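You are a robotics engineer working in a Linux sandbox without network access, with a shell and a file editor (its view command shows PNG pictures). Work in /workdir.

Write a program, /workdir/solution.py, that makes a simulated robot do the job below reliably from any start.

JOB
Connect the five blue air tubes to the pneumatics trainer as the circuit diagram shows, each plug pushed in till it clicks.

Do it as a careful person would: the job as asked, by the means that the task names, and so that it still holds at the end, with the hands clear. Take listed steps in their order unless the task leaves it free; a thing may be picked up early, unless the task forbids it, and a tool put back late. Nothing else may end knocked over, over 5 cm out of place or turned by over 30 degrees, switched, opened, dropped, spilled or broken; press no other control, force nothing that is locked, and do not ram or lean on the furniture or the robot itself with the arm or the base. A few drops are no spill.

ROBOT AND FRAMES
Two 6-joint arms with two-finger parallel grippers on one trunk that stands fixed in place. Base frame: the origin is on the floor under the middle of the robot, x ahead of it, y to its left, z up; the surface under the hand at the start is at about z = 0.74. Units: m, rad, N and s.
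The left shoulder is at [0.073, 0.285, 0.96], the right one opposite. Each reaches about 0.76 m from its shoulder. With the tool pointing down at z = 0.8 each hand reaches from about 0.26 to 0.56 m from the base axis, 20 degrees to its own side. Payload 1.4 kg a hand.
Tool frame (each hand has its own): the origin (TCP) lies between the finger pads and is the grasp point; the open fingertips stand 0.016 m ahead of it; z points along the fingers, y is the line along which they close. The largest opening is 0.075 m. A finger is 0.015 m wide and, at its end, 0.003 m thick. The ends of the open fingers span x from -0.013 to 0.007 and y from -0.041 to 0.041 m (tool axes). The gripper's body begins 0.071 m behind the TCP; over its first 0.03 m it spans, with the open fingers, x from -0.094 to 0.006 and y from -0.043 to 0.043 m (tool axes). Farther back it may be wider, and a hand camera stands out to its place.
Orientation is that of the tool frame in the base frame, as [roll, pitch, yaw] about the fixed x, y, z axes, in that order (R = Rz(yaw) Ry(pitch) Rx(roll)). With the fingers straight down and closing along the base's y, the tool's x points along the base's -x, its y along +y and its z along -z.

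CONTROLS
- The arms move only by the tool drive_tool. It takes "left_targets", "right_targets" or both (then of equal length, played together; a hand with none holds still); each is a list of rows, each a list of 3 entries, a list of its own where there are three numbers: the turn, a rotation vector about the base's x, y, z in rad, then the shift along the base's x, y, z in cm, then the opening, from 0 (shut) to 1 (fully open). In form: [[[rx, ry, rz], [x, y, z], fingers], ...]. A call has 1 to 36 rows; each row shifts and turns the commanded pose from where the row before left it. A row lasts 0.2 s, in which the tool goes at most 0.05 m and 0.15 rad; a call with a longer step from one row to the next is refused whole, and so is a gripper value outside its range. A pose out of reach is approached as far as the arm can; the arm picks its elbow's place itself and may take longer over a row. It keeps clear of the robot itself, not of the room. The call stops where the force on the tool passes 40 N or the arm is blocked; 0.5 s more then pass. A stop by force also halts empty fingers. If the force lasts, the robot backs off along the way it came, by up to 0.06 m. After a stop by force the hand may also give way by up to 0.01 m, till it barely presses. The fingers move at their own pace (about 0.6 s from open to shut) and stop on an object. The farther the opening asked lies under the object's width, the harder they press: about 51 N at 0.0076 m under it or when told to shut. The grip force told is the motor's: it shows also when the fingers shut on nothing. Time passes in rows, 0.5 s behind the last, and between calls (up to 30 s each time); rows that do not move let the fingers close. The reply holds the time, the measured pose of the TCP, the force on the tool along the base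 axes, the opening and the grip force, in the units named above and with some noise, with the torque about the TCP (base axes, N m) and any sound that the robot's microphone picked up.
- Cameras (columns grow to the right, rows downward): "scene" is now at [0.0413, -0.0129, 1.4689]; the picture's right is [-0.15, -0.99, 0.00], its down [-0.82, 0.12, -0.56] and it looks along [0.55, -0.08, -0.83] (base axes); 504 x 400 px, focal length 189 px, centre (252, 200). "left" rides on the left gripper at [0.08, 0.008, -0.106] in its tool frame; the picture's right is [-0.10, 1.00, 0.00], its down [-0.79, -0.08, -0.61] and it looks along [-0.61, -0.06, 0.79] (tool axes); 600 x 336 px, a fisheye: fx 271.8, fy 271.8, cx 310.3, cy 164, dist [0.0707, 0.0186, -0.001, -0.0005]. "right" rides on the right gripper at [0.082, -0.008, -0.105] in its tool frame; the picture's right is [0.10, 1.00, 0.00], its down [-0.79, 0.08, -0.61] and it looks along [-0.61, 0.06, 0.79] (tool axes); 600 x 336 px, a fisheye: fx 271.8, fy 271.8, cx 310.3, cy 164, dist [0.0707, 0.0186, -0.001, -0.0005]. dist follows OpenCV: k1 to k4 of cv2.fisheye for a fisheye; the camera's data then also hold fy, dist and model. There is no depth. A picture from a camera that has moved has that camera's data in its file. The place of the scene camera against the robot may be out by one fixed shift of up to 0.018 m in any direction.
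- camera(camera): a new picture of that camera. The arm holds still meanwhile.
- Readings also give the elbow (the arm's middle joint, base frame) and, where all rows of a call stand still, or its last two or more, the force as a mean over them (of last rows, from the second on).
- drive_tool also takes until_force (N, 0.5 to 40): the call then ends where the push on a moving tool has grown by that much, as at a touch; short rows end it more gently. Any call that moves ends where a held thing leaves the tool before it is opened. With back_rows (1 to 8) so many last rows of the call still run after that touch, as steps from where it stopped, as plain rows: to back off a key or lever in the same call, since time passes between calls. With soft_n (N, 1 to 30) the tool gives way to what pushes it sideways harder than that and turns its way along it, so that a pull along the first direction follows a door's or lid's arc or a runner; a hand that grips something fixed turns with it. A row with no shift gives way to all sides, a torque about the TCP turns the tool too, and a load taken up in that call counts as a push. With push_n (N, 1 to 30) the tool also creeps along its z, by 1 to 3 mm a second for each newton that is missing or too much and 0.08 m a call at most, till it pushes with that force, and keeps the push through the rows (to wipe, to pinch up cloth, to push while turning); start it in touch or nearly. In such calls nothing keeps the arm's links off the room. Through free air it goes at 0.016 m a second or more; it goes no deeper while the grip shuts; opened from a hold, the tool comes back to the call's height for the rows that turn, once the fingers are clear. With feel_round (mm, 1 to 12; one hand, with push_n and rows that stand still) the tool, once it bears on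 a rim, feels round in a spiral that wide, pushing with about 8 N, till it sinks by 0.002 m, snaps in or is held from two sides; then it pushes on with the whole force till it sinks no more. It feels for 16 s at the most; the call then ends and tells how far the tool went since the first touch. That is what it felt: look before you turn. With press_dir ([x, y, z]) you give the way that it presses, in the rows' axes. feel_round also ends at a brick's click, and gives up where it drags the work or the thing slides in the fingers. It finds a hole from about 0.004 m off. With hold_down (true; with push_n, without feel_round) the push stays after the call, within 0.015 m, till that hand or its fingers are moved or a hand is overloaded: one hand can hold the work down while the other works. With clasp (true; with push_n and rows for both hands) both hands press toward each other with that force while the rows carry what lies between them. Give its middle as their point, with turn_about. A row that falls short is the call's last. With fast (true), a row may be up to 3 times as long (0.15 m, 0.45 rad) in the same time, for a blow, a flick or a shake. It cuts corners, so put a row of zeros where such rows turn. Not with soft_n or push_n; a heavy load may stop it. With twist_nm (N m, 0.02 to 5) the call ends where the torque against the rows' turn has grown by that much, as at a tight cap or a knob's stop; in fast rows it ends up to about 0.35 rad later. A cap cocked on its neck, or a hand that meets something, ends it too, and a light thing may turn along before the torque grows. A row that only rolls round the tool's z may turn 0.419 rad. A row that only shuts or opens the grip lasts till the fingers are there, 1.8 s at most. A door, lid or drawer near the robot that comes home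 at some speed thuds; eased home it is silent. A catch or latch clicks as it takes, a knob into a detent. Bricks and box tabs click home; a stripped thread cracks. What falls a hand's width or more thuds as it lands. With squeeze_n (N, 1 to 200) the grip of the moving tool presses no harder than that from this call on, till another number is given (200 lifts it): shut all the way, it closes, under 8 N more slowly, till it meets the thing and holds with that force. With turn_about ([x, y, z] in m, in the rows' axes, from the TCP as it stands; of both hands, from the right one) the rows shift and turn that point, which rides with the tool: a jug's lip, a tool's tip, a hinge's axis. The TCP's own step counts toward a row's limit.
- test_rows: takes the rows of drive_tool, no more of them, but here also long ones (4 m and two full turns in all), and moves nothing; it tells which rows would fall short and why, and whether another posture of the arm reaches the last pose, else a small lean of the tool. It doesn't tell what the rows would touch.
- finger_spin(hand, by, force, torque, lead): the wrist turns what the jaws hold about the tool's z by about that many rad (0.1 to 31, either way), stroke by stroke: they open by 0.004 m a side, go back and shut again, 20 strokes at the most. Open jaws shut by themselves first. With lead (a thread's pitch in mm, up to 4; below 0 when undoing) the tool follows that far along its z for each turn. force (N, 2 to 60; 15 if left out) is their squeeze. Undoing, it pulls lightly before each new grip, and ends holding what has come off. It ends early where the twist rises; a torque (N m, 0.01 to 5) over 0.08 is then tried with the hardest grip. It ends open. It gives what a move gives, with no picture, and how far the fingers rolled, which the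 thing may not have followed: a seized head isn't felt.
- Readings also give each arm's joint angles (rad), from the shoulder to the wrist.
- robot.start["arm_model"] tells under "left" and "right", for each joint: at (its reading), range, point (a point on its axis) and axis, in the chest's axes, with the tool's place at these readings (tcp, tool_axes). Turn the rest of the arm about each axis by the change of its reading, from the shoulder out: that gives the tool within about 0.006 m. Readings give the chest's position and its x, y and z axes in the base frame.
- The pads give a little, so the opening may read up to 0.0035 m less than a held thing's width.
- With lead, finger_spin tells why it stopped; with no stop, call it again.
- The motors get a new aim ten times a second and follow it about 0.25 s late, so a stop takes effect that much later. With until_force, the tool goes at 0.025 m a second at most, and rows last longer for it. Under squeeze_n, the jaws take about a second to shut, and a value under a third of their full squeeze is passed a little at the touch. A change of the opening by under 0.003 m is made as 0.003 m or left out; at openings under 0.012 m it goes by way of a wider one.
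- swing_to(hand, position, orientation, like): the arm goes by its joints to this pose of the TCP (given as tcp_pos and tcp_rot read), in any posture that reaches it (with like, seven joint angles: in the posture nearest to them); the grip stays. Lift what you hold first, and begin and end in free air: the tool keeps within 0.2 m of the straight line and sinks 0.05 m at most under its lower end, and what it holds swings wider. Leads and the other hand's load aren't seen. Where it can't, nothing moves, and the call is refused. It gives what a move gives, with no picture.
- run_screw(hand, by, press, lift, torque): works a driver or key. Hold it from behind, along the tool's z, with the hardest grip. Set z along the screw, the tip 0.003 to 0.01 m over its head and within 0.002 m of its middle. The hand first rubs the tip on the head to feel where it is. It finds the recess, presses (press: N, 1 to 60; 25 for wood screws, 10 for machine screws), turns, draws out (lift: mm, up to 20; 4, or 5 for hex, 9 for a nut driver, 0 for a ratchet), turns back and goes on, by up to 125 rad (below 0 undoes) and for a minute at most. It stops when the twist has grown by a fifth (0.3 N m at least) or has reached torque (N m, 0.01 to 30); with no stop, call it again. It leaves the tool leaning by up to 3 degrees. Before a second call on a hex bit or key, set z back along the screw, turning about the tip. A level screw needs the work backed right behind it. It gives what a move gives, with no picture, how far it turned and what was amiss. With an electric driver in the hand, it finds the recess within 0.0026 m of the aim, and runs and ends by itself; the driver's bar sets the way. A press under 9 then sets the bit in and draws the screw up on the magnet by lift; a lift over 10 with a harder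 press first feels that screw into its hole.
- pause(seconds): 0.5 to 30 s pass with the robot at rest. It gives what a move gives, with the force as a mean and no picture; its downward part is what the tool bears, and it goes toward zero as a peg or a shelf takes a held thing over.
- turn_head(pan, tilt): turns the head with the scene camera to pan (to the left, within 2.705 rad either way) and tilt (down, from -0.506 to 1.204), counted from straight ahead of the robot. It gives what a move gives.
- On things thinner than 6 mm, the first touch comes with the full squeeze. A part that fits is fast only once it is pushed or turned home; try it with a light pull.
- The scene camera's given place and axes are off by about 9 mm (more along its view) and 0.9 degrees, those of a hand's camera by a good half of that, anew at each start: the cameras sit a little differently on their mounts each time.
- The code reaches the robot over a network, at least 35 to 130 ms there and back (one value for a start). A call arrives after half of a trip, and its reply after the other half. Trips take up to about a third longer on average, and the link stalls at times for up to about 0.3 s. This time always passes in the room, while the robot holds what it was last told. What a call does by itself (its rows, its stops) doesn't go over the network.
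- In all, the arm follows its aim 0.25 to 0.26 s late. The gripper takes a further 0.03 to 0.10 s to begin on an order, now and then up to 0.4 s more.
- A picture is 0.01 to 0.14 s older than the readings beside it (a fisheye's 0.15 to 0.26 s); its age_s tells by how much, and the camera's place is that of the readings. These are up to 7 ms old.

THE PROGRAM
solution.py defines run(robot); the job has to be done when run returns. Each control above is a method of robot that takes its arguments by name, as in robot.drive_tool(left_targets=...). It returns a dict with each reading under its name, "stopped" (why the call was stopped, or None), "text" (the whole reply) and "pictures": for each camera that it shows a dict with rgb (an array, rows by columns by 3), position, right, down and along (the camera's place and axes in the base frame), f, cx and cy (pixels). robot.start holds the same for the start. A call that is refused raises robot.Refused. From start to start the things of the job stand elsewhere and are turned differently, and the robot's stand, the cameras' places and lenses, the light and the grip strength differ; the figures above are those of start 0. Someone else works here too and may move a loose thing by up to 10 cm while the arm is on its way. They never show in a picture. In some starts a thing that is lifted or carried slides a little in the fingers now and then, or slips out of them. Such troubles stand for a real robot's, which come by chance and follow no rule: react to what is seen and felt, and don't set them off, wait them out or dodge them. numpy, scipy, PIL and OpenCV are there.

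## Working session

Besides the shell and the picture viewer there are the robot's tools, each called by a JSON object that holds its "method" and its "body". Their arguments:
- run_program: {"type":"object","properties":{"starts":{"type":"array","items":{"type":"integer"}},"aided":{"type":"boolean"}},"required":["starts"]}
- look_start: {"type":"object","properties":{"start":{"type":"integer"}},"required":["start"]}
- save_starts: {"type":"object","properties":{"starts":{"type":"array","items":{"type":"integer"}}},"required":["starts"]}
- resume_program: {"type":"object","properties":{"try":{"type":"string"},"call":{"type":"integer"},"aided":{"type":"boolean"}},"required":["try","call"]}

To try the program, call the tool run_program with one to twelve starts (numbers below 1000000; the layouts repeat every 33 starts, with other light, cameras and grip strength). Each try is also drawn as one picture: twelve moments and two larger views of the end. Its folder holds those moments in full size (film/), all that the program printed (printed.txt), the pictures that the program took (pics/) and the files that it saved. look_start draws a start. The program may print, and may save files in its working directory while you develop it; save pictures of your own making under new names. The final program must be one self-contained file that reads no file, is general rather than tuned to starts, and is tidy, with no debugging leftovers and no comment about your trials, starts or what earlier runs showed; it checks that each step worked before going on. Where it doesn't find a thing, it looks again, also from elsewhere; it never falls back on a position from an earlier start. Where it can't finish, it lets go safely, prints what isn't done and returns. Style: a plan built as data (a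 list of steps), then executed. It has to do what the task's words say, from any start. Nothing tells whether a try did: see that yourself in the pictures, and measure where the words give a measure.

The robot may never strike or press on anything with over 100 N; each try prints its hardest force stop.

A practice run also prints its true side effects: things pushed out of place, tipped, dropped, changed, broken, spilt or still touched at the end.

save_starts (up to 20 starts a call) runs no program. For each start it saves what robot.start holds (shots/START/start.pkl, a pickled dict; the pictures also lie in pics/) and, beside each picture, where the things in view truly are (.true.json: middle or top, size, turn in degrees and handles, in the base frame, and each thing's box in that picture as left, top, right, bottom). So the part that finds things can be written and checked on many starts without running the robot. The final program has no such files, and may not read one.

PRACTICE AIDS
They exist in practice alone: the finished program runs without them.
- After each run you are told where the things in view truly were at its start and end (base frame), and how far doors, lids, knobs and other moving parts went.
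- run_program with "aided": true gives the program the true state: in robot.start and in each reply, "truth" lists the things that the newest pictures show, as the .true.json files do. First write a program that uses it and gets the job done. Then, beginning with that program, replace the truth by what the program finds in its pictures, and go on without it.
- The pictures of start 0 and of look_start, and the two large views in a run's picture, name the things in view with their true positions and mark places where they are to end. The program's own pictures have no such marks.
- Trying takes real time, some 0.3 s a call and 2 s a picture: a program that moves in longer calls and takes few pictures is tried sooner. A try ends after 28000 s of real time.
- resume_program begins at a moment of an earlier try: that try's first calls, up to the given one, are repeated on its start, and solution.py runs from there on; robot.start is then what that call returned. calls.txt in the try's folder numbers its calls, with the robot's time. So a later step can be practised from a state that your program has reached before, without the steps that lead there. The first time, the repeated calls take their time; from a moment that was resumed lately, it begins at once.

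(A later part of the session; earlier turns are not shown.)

{"method": "run_program", "body": {"starts": [1585,1588,1591,1594,1597,1600,1603,1606,1609,1612,1615]}}

```text
start 1585: the program ran to its end; ended at 811 s after 639 calls; force stops 0; side effects: none; picture: runs/066_start1585/film.png
truly, at the start (base frame, m): blue air tube middle [0.287, 0.289, 0.744]; tube plug middle [0.39, 0.338, 0.746], turned -87.0 degrees; tube plug middle [0.395, 0.254, 0.746], turned -87.0 degrees; blue air tube middle [0.278, 0.154, 0.744]; tube plug middle [0.377, 0.211, 0.746], turned -82.0 degrees; tube plug middle [0.389, 0.128, 0.746], turned -82.0 degrees; blue air tube middle [0.293, -0.016, 0.744]; tube plug middle [0.401, 0.023, 0.746], turned -92.0 degrees; tube plug middle [0.398, -0.061, 0.746], turned -92.0 degrees; blue air tube middle [0.245, -0.122, 0.743]; tube plug middle [0.358, -0.101, 0.746], turned -101.0 degrees; tube plug middle [0.342, -0.184, 0.746], turned -101.0 degrees; blue air tube middle [0.337, -0.275, 0.744]; tube plug middle [0.447, -0.244, 0.746], turned -96.0 degrees; tube plug middle [0.439, -0.327, 0.746], turned -96.0 degrees; circuit diagram middle [0.653, 0.039, 0.873], turned -88.0 degrees
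truly, at the end (base frame, m): blue air tube middle [0.374, 0.262, 0.766]; tube plug middle [0.479, 0.304, 0.784], turned -89.0 degrees; tube plug middle [0.479, 0.224, 0.785], turned -89.0 degrees; blue air tube middle [0.375, 0.097, 0.764]; tube plug middle [0.479, 0.134, 0.785], turned -89.0 degrees; tube plug middle [0.479, 0.062, 0.784], turned -89.0 degrees; blue air tube middle [0.387, 0.064, 0.77]; tube plug middle [0.479, 0.179, 0.785], turned -88.0 degrees; tube plug middle [0.478, -0.052, 0.784], turned -92.0 degrees; blue air tube middle [0.38, -0.074, 0.768]; tube plug middle [0.479, 0.017, 0.784], turned -89.0 degrees; tube plug middle [0.478, -0.168, 0.784], turned -91.0 degrees; blue air tube middle [0.381, -0.193, 0.767]; tube plug middle [0.478, -0.098, 0.784], turned -88.0 degrees; tube plug middle [0.478, -0.292, 0.784], turned -91.0 degrees
All five tubes are connected.

start 1588: the program ran to its end; ended at 884 s after 673 calls; force stops 0; side effects: none; picture: runs/066_start1588/film.png
truly, at the start (base frame, m): blue air tube middle [0.351, 0.393, 0.744]; tube plug middle [0.465, 0.388, 0.746], turned -114.0 degrees; tube plug middle [0.431, 0.311, 0.746], turned -114.0 degrees; blue air tube middle [0.317, 0.166, 0.744]; tube plug middle [0.403, 0.242, 0.746], turned -70.0 degrees; tube plug middle [0.431, 0.163, 0.746], turned -70.0 degrees; blue air tube middle [0.331, 0.038, 0.744]; tube plug middle [0.418, 0.113, 0.746], turned -69.0 degrees; tube plug middle [0.44, 0.044, 0.746], turned -65.0 degrees; blue air tube middle [0.252, -0.107, 0.746]; tube plug middle [0.349, -0.141, 0.749], turned 86.0 degrees; tube plug middle [0.334, -0.161, 0.747], turned 40.0 degrees; blue air tube middle [0.327, -0.291,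 0.744]; tube plug middle [0.395, -0.199, 0.746], turned -58.0 degrees; tube plug middle [0.439, -0.271, 0.746], turned -58.0 degrees; circuit diagram middle [0.651, 0.069, 0.873], turned -89.0 degrees
truly, at the end (base frame, m): blue air tube middle [0.374, 0.316, 0.766]; tube plug middle [0.479, 0.355, 0.784], turned -92.0 degrees; tube plug middle [0.479, 0.275, 0.785], turned -91.0 degrees; blue air tube middle [0.375, 0.15, 0.763]; tube plug middle [0.479, 0.185, 0.784], turned -91.0 degrees; tube plug middle [0.478, 0.113, 0.784], turned -90.0 degrees; blue air tube middle [0.387, 0.113, 0.77]; tube plug middle [0.479, 0.229, 0.785], turned -88.0 degrees; tube plug middle [0.478, -0.002, 0.784], turned -92.0 degrees; blue air tube middle [0.381, -0.026, 0.771]; tube plug middle [0.479, -0.118, 0.785], turned 89.0 degrees; tube plug middle [0.479, 0.067, 0.785], turned 91.0 degrees; blue air tube middle [0.381, -0.144, 0.772]; tube plug middle [0.478, -0.048, 0.785], turned -88.0 degrees; tube plug middle [0.478, -0.242, 0.784], turned -91.0 degrees; teal t-shirt middle [0.398, -0.741, 0.77], its own corners (two of the hem, then the upper outer ends) [[0.32, -0.72, 0.742], [0.387, -0.769, 0.744], [0.386, -0.826, 0.741], [0.343, -0.651, 0.741]], the middle of its top edge [0.496, -0.765, 0.749], 17% lying open
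All five tubes are connected.

start 1591: the program ran to its end; ended at 827 s after 661 calls; force stops 0; side effects: none; picture: runs/066_start1591/film.png
truly, at the start (base frame, m): blue air tube middle [0.286, 0.172, 0.744]; tube plug middle [0.393, 0.205, 0.748], turned -95.0 degrees; tube plug middle [0.39, 0.122, 0.746], turned -96.0 degrees; blue air tube middle [0.416, 0.224, 0.744]; tube plug middle [0.528, 0.2, 0.746], turned -124.0 degrees; tube plug middle [0.481, 0.131, 0.746], turned -122.0 degrees; blue air tube middle [0.344, -0.029, 0.744]; tube plug middle [0.458, -0.024, 0.746], turned -109.0 degrees; tube plug middle [0.431, -0.104, 0.746], turned -109.0 degrees; blue air tube middle [0.3, -0.164, 0.744]; tube plug middle [0.413, -0.154, 0.746], turned -107.0 degrees; tube plug middle [0.389, -0.235, 0.746], turned -107.0 degrees; blue air tube middle [0.412, -0.401, 0.744]; tube plug middle [0.513, -0.348, 0.746], turned -84.0 degrees; tube plug middle [0.522, -0.431, 0.746], turned -84.0 degrees
truly, at the end (base frame, m): blue air tube middle [0.425, 0.047, 0.763]; tube plug middle [0.529, 0.085, 0.784], turned -91.0 degrees; tube plug middle [0.529, 0.012, 0.784], turned -89.0 degrees; blue air tube middle [0.424, 0.215, 0.766]; tube plug middle [0.529, 0.255, 0.785], turned -89.0 degrees; tube plug middle [0.529, 0.175, 0.784], turned -89.0 degrees; blue air tube middle [0.437, 0.014, 0.771]; tube plug middle [0.529, 0.129, 0.784], turned -88.0 degrees; tube plug middle [0.528, -0.102, 0.784], turned -91.0 degrees; blue air tube middle [0.43, -0.124, 0.769]; tube plug middle [0.529, -0.033, 0.785], turned -89.0 degrees; tube plug middle [0.528, -0.218, 0.784], turned -90.0 degrees; blue air tube middle [0.431, -0.245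, 0.769]; tube plug middle [0.528, -0.148, 0.784], turned -88.0 degrees; tube plug middle [0.528, -0.342, 0.784], turned -91.0 degrees
All five tubes are connected.

start 1594: the program ran to its end; ended at 973 s after 749 calls; force stops 0; side effects: none; picture: runs/066_start1594/film.png
truly, at the start (base frame, m): blue air tube middle [0.401, 0.287, 0.744]; tube plug middle [0.515, 0.29, 0.746], turned -110.0 degrees; tube plug middle [0.487, 0.211, 0.746], turned -110.0 degrees; blue air tube middle [0.389, -0.003, 0.744]; tube plug middle [0.461, 0.086, 0.746], turned -61.0 degrees; tube plug middle [0.502, 0.013, 0.746], turned -60.0 degrees; blue air tube middle [0.384, -0.116, 0.744]; tube plug middle [0.49, -0.08, 0.746], turned -90.0 degrees; tube plug middle [0.49, -0.164, 0.746], turned -90.0 degrees; blue air tube middle [0.301, -0.196, 0.744]; tube plug middle [0.412, -0.168, 0.746], turned -98.0 degrees; tube plug middle [0.401, -0.252, 0.746], turned -98.0 degrees; blue air tube middle [0.396, -0.323, 0.744]; tube plug middle [0.503, -0.283, 0.746], turned -91.0 degrees; tube plug middle [0.501, -0.367, 0.746], turned -91.0 degrees
truly, at the end (base frame, m): blue air tube middle [0.424, 0.164, 0.768]; tube plug middle [0.529, 0.205, 0.785], turned -90.0 degrees; tube plug middle [0.529, 0.125, 0.785], turned -90.0 degrees; blue air tube middle [0.425, 0.0, 0.764]; tube plug middle [0.529, 0.035, 0.784], turned -90.0 degrees; tube plug middle [0.529, -0.038, 0.784], turned -89.0 degrees; blue air tube middle [0.438, -0.036, 0.768]; tube plug middle [0.529, 0.079, 0.785], turned -87.0 degrees; tube plug middle [0.529, -0.152, 0.785], turned -91.0 degrees; blue air tube middle [0.447, -0.166, 0.777]; tube plug middle [0.529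, -0.083, 0.785], turned -90.0 degrees; tube plug middle [0.529, -0.268, 0.785], turned -90.0 degrees; blue air tube middle [0.432, -0.296, 0.768]; tube plug middle [0.528, -0.198, 0.784], turned -89.0 degrees; tube plug middle [0.528, -0.392, 0.785], turned -91.0 degrees
All five tubes are connected.

start 1597: the program ran to its end; ended at 834 s after 657 calls; force stops 0; side effects: none; picture: runs/066_start1597/film.png
truly, at the start (base frame, m): blue air tube middle [0.34, 0.275, 0.744]; tube plug middle [0.426, 0.35, 0.746], turned -71.0 degrees; tube plug middle [0.454, 0.271, 0.746], turned -71.0 degrees; blue air tube middle [0.293, 0.155, 0.743]; tube plug middle [0.407, 0.154, 0.746], turned -112.0 degrees; tube plug middle [0.376, 0.076, 0.746], turned -112.0 degrees; blue air tube middle [0.386, -0.07, 0.75]; tube plug middle [0.452, 0.02, 0.746], turned -57.0 degrees; tube plug middle [0.497, -0.05, 0.746], turned -57.0 degrees; blue air tube middle [0.311, -0.086, 0.744]; tube plug middle [0.41, -0.029, 0.746], turned -81.0 degrees; tube plug middle [0.422, -0.112, 0.746], turned -81.0 degrees; blue air tube middle [0.373, -0.292, 0.744]; tube plug middle [0.459, -0.217, 0.746], turned -70.0 degrees; tube plug middle [0.487, -0.296, 0.746], turned -70.0 degrees
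truly, at the end (base frame, m): blue air tube middle [0.424, 0.263, 0.766]; tube plug middle [0.529, 0.305, 0.784], turned -90.0 degrees; tube plug middle [0.529, 0.224, 0.785], turned -89.0 degrees; blue air tube middle [0.425, 0.097, 0.764]; tube plug middle [0.529, 0.135, 0.785], turned -89.0 degrees; tube plug middle [0.528, 0.062, 0.784], turned -89.0 degrees; blue air tube middle [0.437, 0.065, 0.772]; tube plug middle [0.529, 0.179, 0.785], turned -88.0 degrees; tube plug middle [0.529, -0.052, 0.784], turned -91.0 degrees; blue air tube middle [0.43, -0.076, 0.772]; tube plug middle [0.529, 0.017, 0.785], turned -89.0 degrees; tube plug middle [0.529, -0.168, 0.785], turned -91.0 degrees; blue air tube middle [0.431, -0.194, 0.771]; tube plug middle [0.529, -0.098, 0.785], turned -89.0 degrees; tube plug middle [0.528, -0.292, 0.784], turned -91.0 degrees
All five tubes are connected.

start 1600: the program ran to its end; ended at 939 s after 724 calls; force stops 0; side effects: none; picture: runs/066_start1600/film.png
truly, at the start (base frame, m): blue air tube middle [0.349, 0.405, 0.744]; tube plug middle [0.462, 0.42, 0.746], turned -104.0 degrees; tube plug middle [0.442, 0.338, 0.746], turned -104.0 degrees; blue air tube middle [0.32, 0.268, 0.744]; tube plug middle [0.432, 0.25, 0.746], turned -121.0 degrees; tube plug middle [0.389, 0.178, 0.746], turned -121.0 degrees; blue air tube middle [0.316, 0.074, 0.744]; tube plug middle [0.425, 0.108, 0.746], turned -94.0 degrees; tube plug middle [0.419, 0.025, 0.746], turned -94.0 degrees; blue air tube middle [0.333, -0.031, 0.744]; tube plug middle [0.447, -0.036, 0.746], turned -114.0 degrees; tube plug middle [0.413, -0.113, 0.746], turned -114.0 degrees; blue air tube middle [0.323, -0.294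, 0.744]; tube plug middle [0.411, -0.221, 0.746], turned -72.0 degrees; tube plug middle [0.437, -0.3, 0.746], turned -72.0 degrees; circuit diagram middle [0.657, 0.009, 0.873], turned -89.0 degrees
truly, at the end (base frame, m): blue air tube middle [0.374, 0.314, 0.77]; tube plug middle [0.479, 0.355, 0.785], turned -90.0 degrees; tube plug middle [0.479, 0.275, 0.785], turned -90.0 degrees; blue air tube middle [0.375, 0.149, 0.767]; tube plug middle [0.479, 0.185, 0.785], turned -90.0 degrees; tube plug middle [0.479, 0.112, 0.785], turned -90.0 degrees; blue air tube middle [0.388, 0.112, 0.771]; tube plug middle [0.479, 0.23, 0.785], turned -89.0 degrees; tube plug middle [0.479, -0.002, 0.785], turned -91.0 degrees; blue air tube middle [0.38, -0.024, 0.77]; tube plug middle [0.479, 0.067, 0.785], turned -90.0 degrees; tube plug middle [0.479, -0.118, 0.785], turned -91.0 degrees; blue air tube middle [0.381, -0.144, 0.77]; tube plug middle [0.479, -0.048, 0.785], turned -89.0 degrees; tube plug middle [0.478, -0.242, 0.785], turned -90.0 degrees; teal t-shirt middle [0.398, -0.741, 0.77], its own corners (two of the hem, then the upper outer ends) [[0.32, -0.72, 0.742], [0.387, -0.769, 0.744], [0.386, -0.826, 0.741], [0.343, -0.651, 0.741]], the middle of its top edge [0.496, -0.765, 0.749], 17% lying open
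All five tubes are connected.

start 1603: the program ran to its end; ended at 937 s after 737 calls; force stops 0; side effects: none; picture: runs/066_start1603/film.png
truly, at the start (base frame, m): blue air tube middle [0.266, 0.042, 0.747]; tube plug middle [0.338, 0.129, 0.746], turned -59.0 degrees; tube plug middle [0.366, 0.077, 0.747], turned -47.0 degrees; blue air tube middle [0.286, -0.011, 0.745]; tube plug middle [0.413, -0.014, 0.746], turned -112.0 degrees; tube plug middle [0.33, -0.127, 0.747], turned -136.0 degrees; blue air tube middle [0.349, -0.113, 0.744]; tube plug middle [0.445, -0.048, 0.746], turned -77.0 degrees; tube plug middle [0.463, -0.142, 0.746], turned -83.0 degrees; blue air tube middle [0.264, -0.245, 0.748]; tube plug middle [0.307, -0.148, 0.751], turned -46.0 degrees; tube plug middle [0.354, -0.178, 0.746], turned -34.0 degrees; blue air tube middle [0.252, -0.231, 0.745]; tube plug middle [0.351, -0.286, 0.747], turned -141.0 degrees; tube plug middle [0.285, -0.341, 0.746], turned -142.0 degrees; circuit diagram middle [0.652, -0.113, 0.873], turned -92.0 degrees
truly, at the end (base frame, m): blue air tube middle [0.374, 0.166, 0.768]; tube plug middle [0.479, 0.205, 0.785], turned -90.0 degrees; tube plug middle [0.479, 0.125, 0.785], turned -91.0 degrees; blue air tube middle [0.375, -0.001, 0.765]; tube plug middle [0.479, 0.035, 0.785], turned -91.0 degrees; tube plug middle [0.479, -0.038, 0.785], turned -90.0 degrees; blue air tube middle [0.387, -0.037, 0.772]; tube plug middle [0.479, 0.079, 0.785], turned -89.0 degrees; tube plug middle [0.479, -0.152, 0.785], turned -92.0 degrees; blue air tube middle [0.381, -0.294, 0.772]; tube plug middle [0.478, -0.392, 0.784], turned 90.0 degrees; tube plug middle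 [0.479, -0.198, 0.785], turned 91.0 degrees; blue air tube middle [0.38, -0.173, 0.771]; tube plug middle [0.479, -0.083, 0.785], turned -89.0 degrees; tube plug middle [0.478, -0.268, 0.785], turned -91.0 degrees
All five tubes are connected.

start 1606: the program ran to its end; ended at 890 s after 649 calls; force stops 0; side effects: none; picture: runs/066_start1606/film.png
truly, at the start (base frame, m): blue air tube middle [0.31, 0.282, 0.744]; tube plug middle [0.418, 0.317, 0.746], turned -94.0 degrees; tube plug middle [0.413, 0.233, 0.746], turned -94.0 degrees; blue air tube middle [0.275, 0.104, 0.746]; tube plug middle [0.389, 0.11, 0.746], turned -108.0 degrees; tube plug middle [0.362, 0.032, 0.747], turned -108.0 degrees; blue air tube middle [0.333, 0.048, 0.744]; tube plug middle [0.447, 0.065, 0.746], turned -103.0 degrees; tube plug middle [0.427, -0.016, 0.746], turned -102.0 degrees; blue air tube middle [0.319, -0.163, 0.744]; tube plug middle [0.433, -0.171, 0.746], turned -115.0 degrees; tube plug middle [0.397, -0.247, 0.746], turned -115.0 degrees; blue air tube middle [0.253, -0.302, 0.744]; tube plug middle [0.367, -0.293, 0.746], turned -107.0 degrees; tube plug middle [0.342, -0.373, 0.746], turned -107.0 degrees; circuit diagram middle [0.653, -0.087, 0.873], turned -92.0 degrees
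truly, at the end (base frame, m): blue air tube middle [0.374, 0.215, 0.767]; tube plug middle [0.479, 0.255, 0.785], turned -91.0 degrees; tube plug middle [0.479, 0.175, 0.784], turned -90.0 degrees; blue air tube middle [0.375, 0.048, 0.764]; tube plug middle [0.479, 0.085, 0.784], turned -91.0 degrees; tube plug middle [0.479, 0.012, 0.785], turned -90.0 degrees; blue air tube middle [0.388, 0.013, 0.769]; tube plug middle [0.479, 0.129, 0.785], turned -89.0 degrees; tube plug middle [0.479, -0.102, 0.785], turned -92.0 degrees; blue air tube middle [0.38, -0.124, 0.768]; tube plug middle [0.479, -0.033, 0.785], turned -89.0 degrees; tube plug middle [0.478, -0.218, 0.784], turned -90.0 degrees; blue air tube middle [0.381, -0.244, 0.769]; tube plug middle [0.479, -0.148, 0.785], turned -89.0 degrees; tube plug middle [0.478, -0.342, 0.784], turned -90.0 degrees
All five tubes are connected.

start 1609: the program ran to its end; ended at 943 s after 744 calls; force stops 0; side effects: none; picture: runs/066_start1609/film.png
truly, at the start (base frame, m): blue air tube middle [0.325, 0.291, 0.744]; tube plug middle [0.389, 0.387, 0.746], turned -54.0 degrees; tube plug middle [0.433, 0.318, 0.746], turned -54.0 degrees; blue air tube middle [0.276, 0.172, 0.743]; tube plug middle [0.381, 0.157, 0.746], turned -117.0 degrees; tube plug middle [0.374, 0.137, 0.746], turned -91.0 degrees; blue air tube middle [0.368, 0.122, 0.744]; tube plug middle [0.486, 0.151, 0.746], turned -129.0 degrees; tube plug middle [0.432, 0.086, 0.746], turned -130.0 degrees; blue air tube middle [0.368, -0.12, 0.744]; tube plug middle [0.458, -0.055, 0.746], turned -73.0 degrees; tube plug middle [0.473, -0.105, 0.746], turned -61.0 degrees; blue air tube middle [0.366, -0.219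, 0.746]; tube plug middle [0.459, -0.262, 0.746], turned -136.0 degrees; tube plug middle [0.449, -0.288, 0.746], turned -110.0 degrees
truly, at the end (base frame, m): blue air tube middle [0.424, 0.314, 0.769]; tube plug middle [0.529, 0.355, 0.785], turned -90.0 degrees; tube plug middle [0.529, 0.275, 0.785], turned -89.0 degrees; blue air tube middle [0.424, 0.15, 0.768]; tube plug middle [0.529, 0.185, 0.785], turned -90.0 degrees; tube plug middle [0.529, 0.112, 0.785], turned -90.0 degrees; blue air tube middle [0.47, 0.123, 0.807]; tube plug middle [0.529, -0.002, 0.785], turned 89.0 degrees; tube plug middle [0.529, 0.23, 0.785], turned -90.0 degrees; blue air tube middle [0.431, -0.025, 0.766]; tube plug middle [0.529, 0.067, 0.784], turned -89.0 degrees; tube plug middle [0.529, -0.118, 0.784], turned -91.0 degrees; blue air tube middle [0.431, -0.144, 0.769]; tube plug middle [0.529, -0.048, 0.785], turned -89.0 degrees; tube plug middle [0.528, -0.242, 0.784], turned -91.0 degrees; teal t-shirt middle [0.448, -0.741, 0.77], its own corners (two of the hem, then the upper outer ends) [[0.37, -0.72, 0.742], [0.437, -0.769, 0.744], [0.436, -0.826, 0.741], [0.393, -0.651, 0.741]], the middle of its top edge [0.546, -0.765, 0.749], 17% lying open
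All five tubes are connected.

start 1612: the program ran to its end; ended at 937 s after 746 calls; force stops 0; side effects: none; picture: runs/066_start1612/film.png
truly, at the start (base frame, m): blue air tube middle [0.365, 0.293, 0.744]; tube plug middle [0.462, 0.354, 0.746], turned -80.0 degrees; tube plug middle [0.477, 0.271, 0.746], turned -80.0 degrees; blue air tube middle [0.359, 0.164, 0.744]; tube plug middle [0.469, 0.187, 0.746], turned -98.0 degrees; tube plug middle [0.46, 0.122, 0.746], turned -90.0 degrees; blue air tube middle [0.398, 0.053, 0.744]; tube plug middle [0.514, 0.045, 0.746], turned -114.0 degrees; tube plug middle [0.475, -0.03, 0.746], turned -115.0 degrees; blue air tube middle [0.366, -0.073, 0.744]; tube plug middle [0.479, -0.086, 0.746], turned -118.0 degrees; tube plug middle [0.44, -0.16, 0.746], turned -118.0 degrees; blue air tube middle [0.41, -0.269, 0.744]; tube plug middle [0.524, -0.26, 0.746], turned -107.0 degrees; tube plug middle [0.499, -0.34, 0.746], turned -107.0 degrees; teal t-shirt middle [0.448, -0.79, 0.77], its own corners (two of the hem, then the upper outer ends) [[0.371, -0.769, 0.742], [0.437, -0.819, 0.744], [0.436, -0.876, 0.741], [0.393, -0.701, 0.741]], the middle of its top edge [0.547, -0.815, 0.749], 17% lying open
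truly, at the end (base frame, m): blue air tube middle [0.424, 0.263, 0.765]; tube plug middle [0.528, 0.305, 0.784], turned -90.0 degrees; tube plug middle [0.529, 0.225, 0.784], turned -89.0 degrees; blue air tube middle [0.425, 0.097, 0.762]; tube plug middle [0.528, 0.135, 0.784], turned -90.0 degrees; tube plug middle [0.528, 0.062, 0.783], turned -89.0 degrees; blue air tube middle [0.437, 0.062, 0.771]; tube plug middle [0.528, 0.179, 0.784], turned -88.0 degrees; tube plug middle [0.529, -0.052, 0.785], turned -92.0 degrees; blue air tube middle [0.43, -0.074, 0.77]; tube plug middle [0.529, 0.017, 0.785], turned -89.0 degrees; tube plug middle [0.529, -0.168, 0.784], turned -90.0 degrees; blue air tube middle [0.431, -0.194, 0.769]; tube plug middle [0.529, -0.098, 0.785], turned -89.0 degrees; tube plug middle [0.529, -0.292, 0.784], turned -90.0 degrees
While connecting valve 2 to green IN: something is in the hand's way
All five tubes are connected.

start 1615: the program ran to its end; ended at 917 s after 682 calls; force stops 0; side effects: none; picture: runs/066_start1615/film.png
truly, at the start (base frame, m): blue air tube middle [0.318, 0.143, 0.746]; tube plug middle [0.42, 0.207, 0.746], turned -79.0 degrees; tube plug middle [0.428, 0.103, 0.747], turned -88.0 degrees; blue air tube middle [0.411, 0.112, 0.744]; tube plug middle [0.498, 0.183, 0.746], turned -73.0 degrees; tube plug middle [0.525, 0.112, 0.746], turned -69.0 degrees; blue air tube middle [0.392, 0.027, 0.744]; tube plug middle [0.51, 0.06, 0.746], turned -111.0 degrees; tube plug middle [0.48, -0.019, 0.746], turned -111.0 degrees; blue air tube middle [0.41, -0.135, 0.744]; tube plug middle [0.522, -0.161, 0.746], turned -125.0 degrees; tube plug middle [0.47, -0.235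, 0.746], turned -128.0 degrees; blue air tube middle [0.369, -0.243, 0.745]; tube plug middle [0.471, -0.187, 0.747], turned -83.0 degrees; tube plug middle [0.477, -0.271, 0.746], turned -81.0 degrees
truly, at the end (base frame, m): blue air tube middle [0.425, 0.215, 0.764]; tube plug middle [0.529, 0.255, 0.784], turned -90.0 degrees; tube plug middle [0.529, 0.175, 0.784], turned -89.0 degrees; blue air tube middle [0.437, 0.012, 0.77]; tube plug middle [0.529, 0.129, 0.784], turned -88.0 degrees; tube plug middle [0.529, -0.102, 0.785], turned -91.0 degrees; blue air tube middle [0.432, 0.017, 0.763]; tube plug middle [0.529, 0.085, 0.784], turned -90.0 degrees; tube plug middle [0.528, 0.012, 0.784], turned -89.0 degrees; blue air tube middle [0.43, -0.125, 0.77]; tube plug middle [0.529, -0.033, 0.785], turned -89.0 degrees; tube plug middle [0.529, -0.218, 0.785], turned -90.0 degrees; blue air tube middle [0.431, -0.244, 0.768]; tube plug middle [0.528, -0.148, 0.784], turned -88.0 degrees; tube plug middle [0.528, -0.342, 0.784], turned -90.0 degrees
All five tubes are connected.
```

View /workdir/runs/066_start1609/film.png

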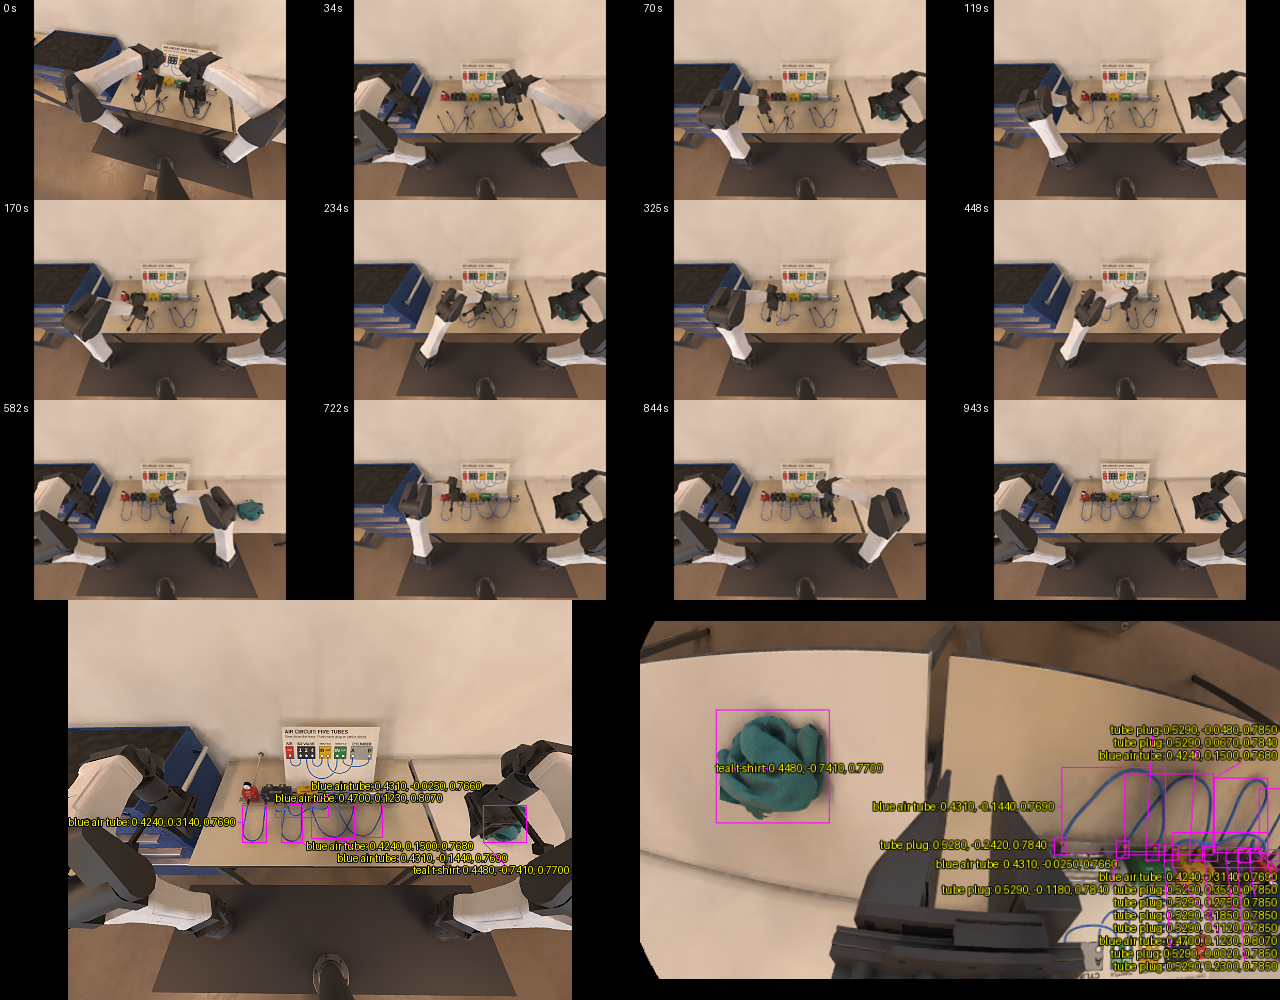

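```bash
cd /workdir; df -h . | tail -1; ls runs/066_start1609/ runs/066_start1609/film; ls runs/066_start1609/pics/*.png | sed 's/.*\///; s/.png//' | sort -n | tail -12 | tr '\n' ' '; cat sp.py
```

```text
/dev/vda        252G   19G   63G  23% /
runs/066_start1609/:
calls.txt
film
film.png
pics
printed.txt
solution.py

runs/066_start1609/film:
00_0s.png
01_34s.png
02_70s.png
03_119s.png
04_170s.png
05_234s.png
06_325s.png
07_448s.png
08_582s.png
09_722s.png
10_844s.png
11_943s.png
766_right 768_right 770_right 772_right 783_right 785_right 787_right 789_right 792_left 794_left 797_left 799_left import sys,lib,cv2,glob,numpy as np
from PIL import Image
ims=[]
for c in sys.argv[2:]:
    f=glob.glob(f'runs/{sys.argv[1]}/pics/{int(c):03d}_*.png')[0]; im=np.ascontiguousarray(np.array(Image.open(f).convert('RGB'))[::-1,::-1])
    cv2.putText(im,f.split('/')[-1][:-4],(5,20),0,0.6,(255,255,0),2); ims.append(im)
lib.save('a',lib.grid(ims,3 if len(ims)>4 else 2),1 if len(ims)>4 else 1.3)
```

```bash
cd /workdir && python3 sp.py 066_start1609 792 794 797 799
```

```text
(no output)
```

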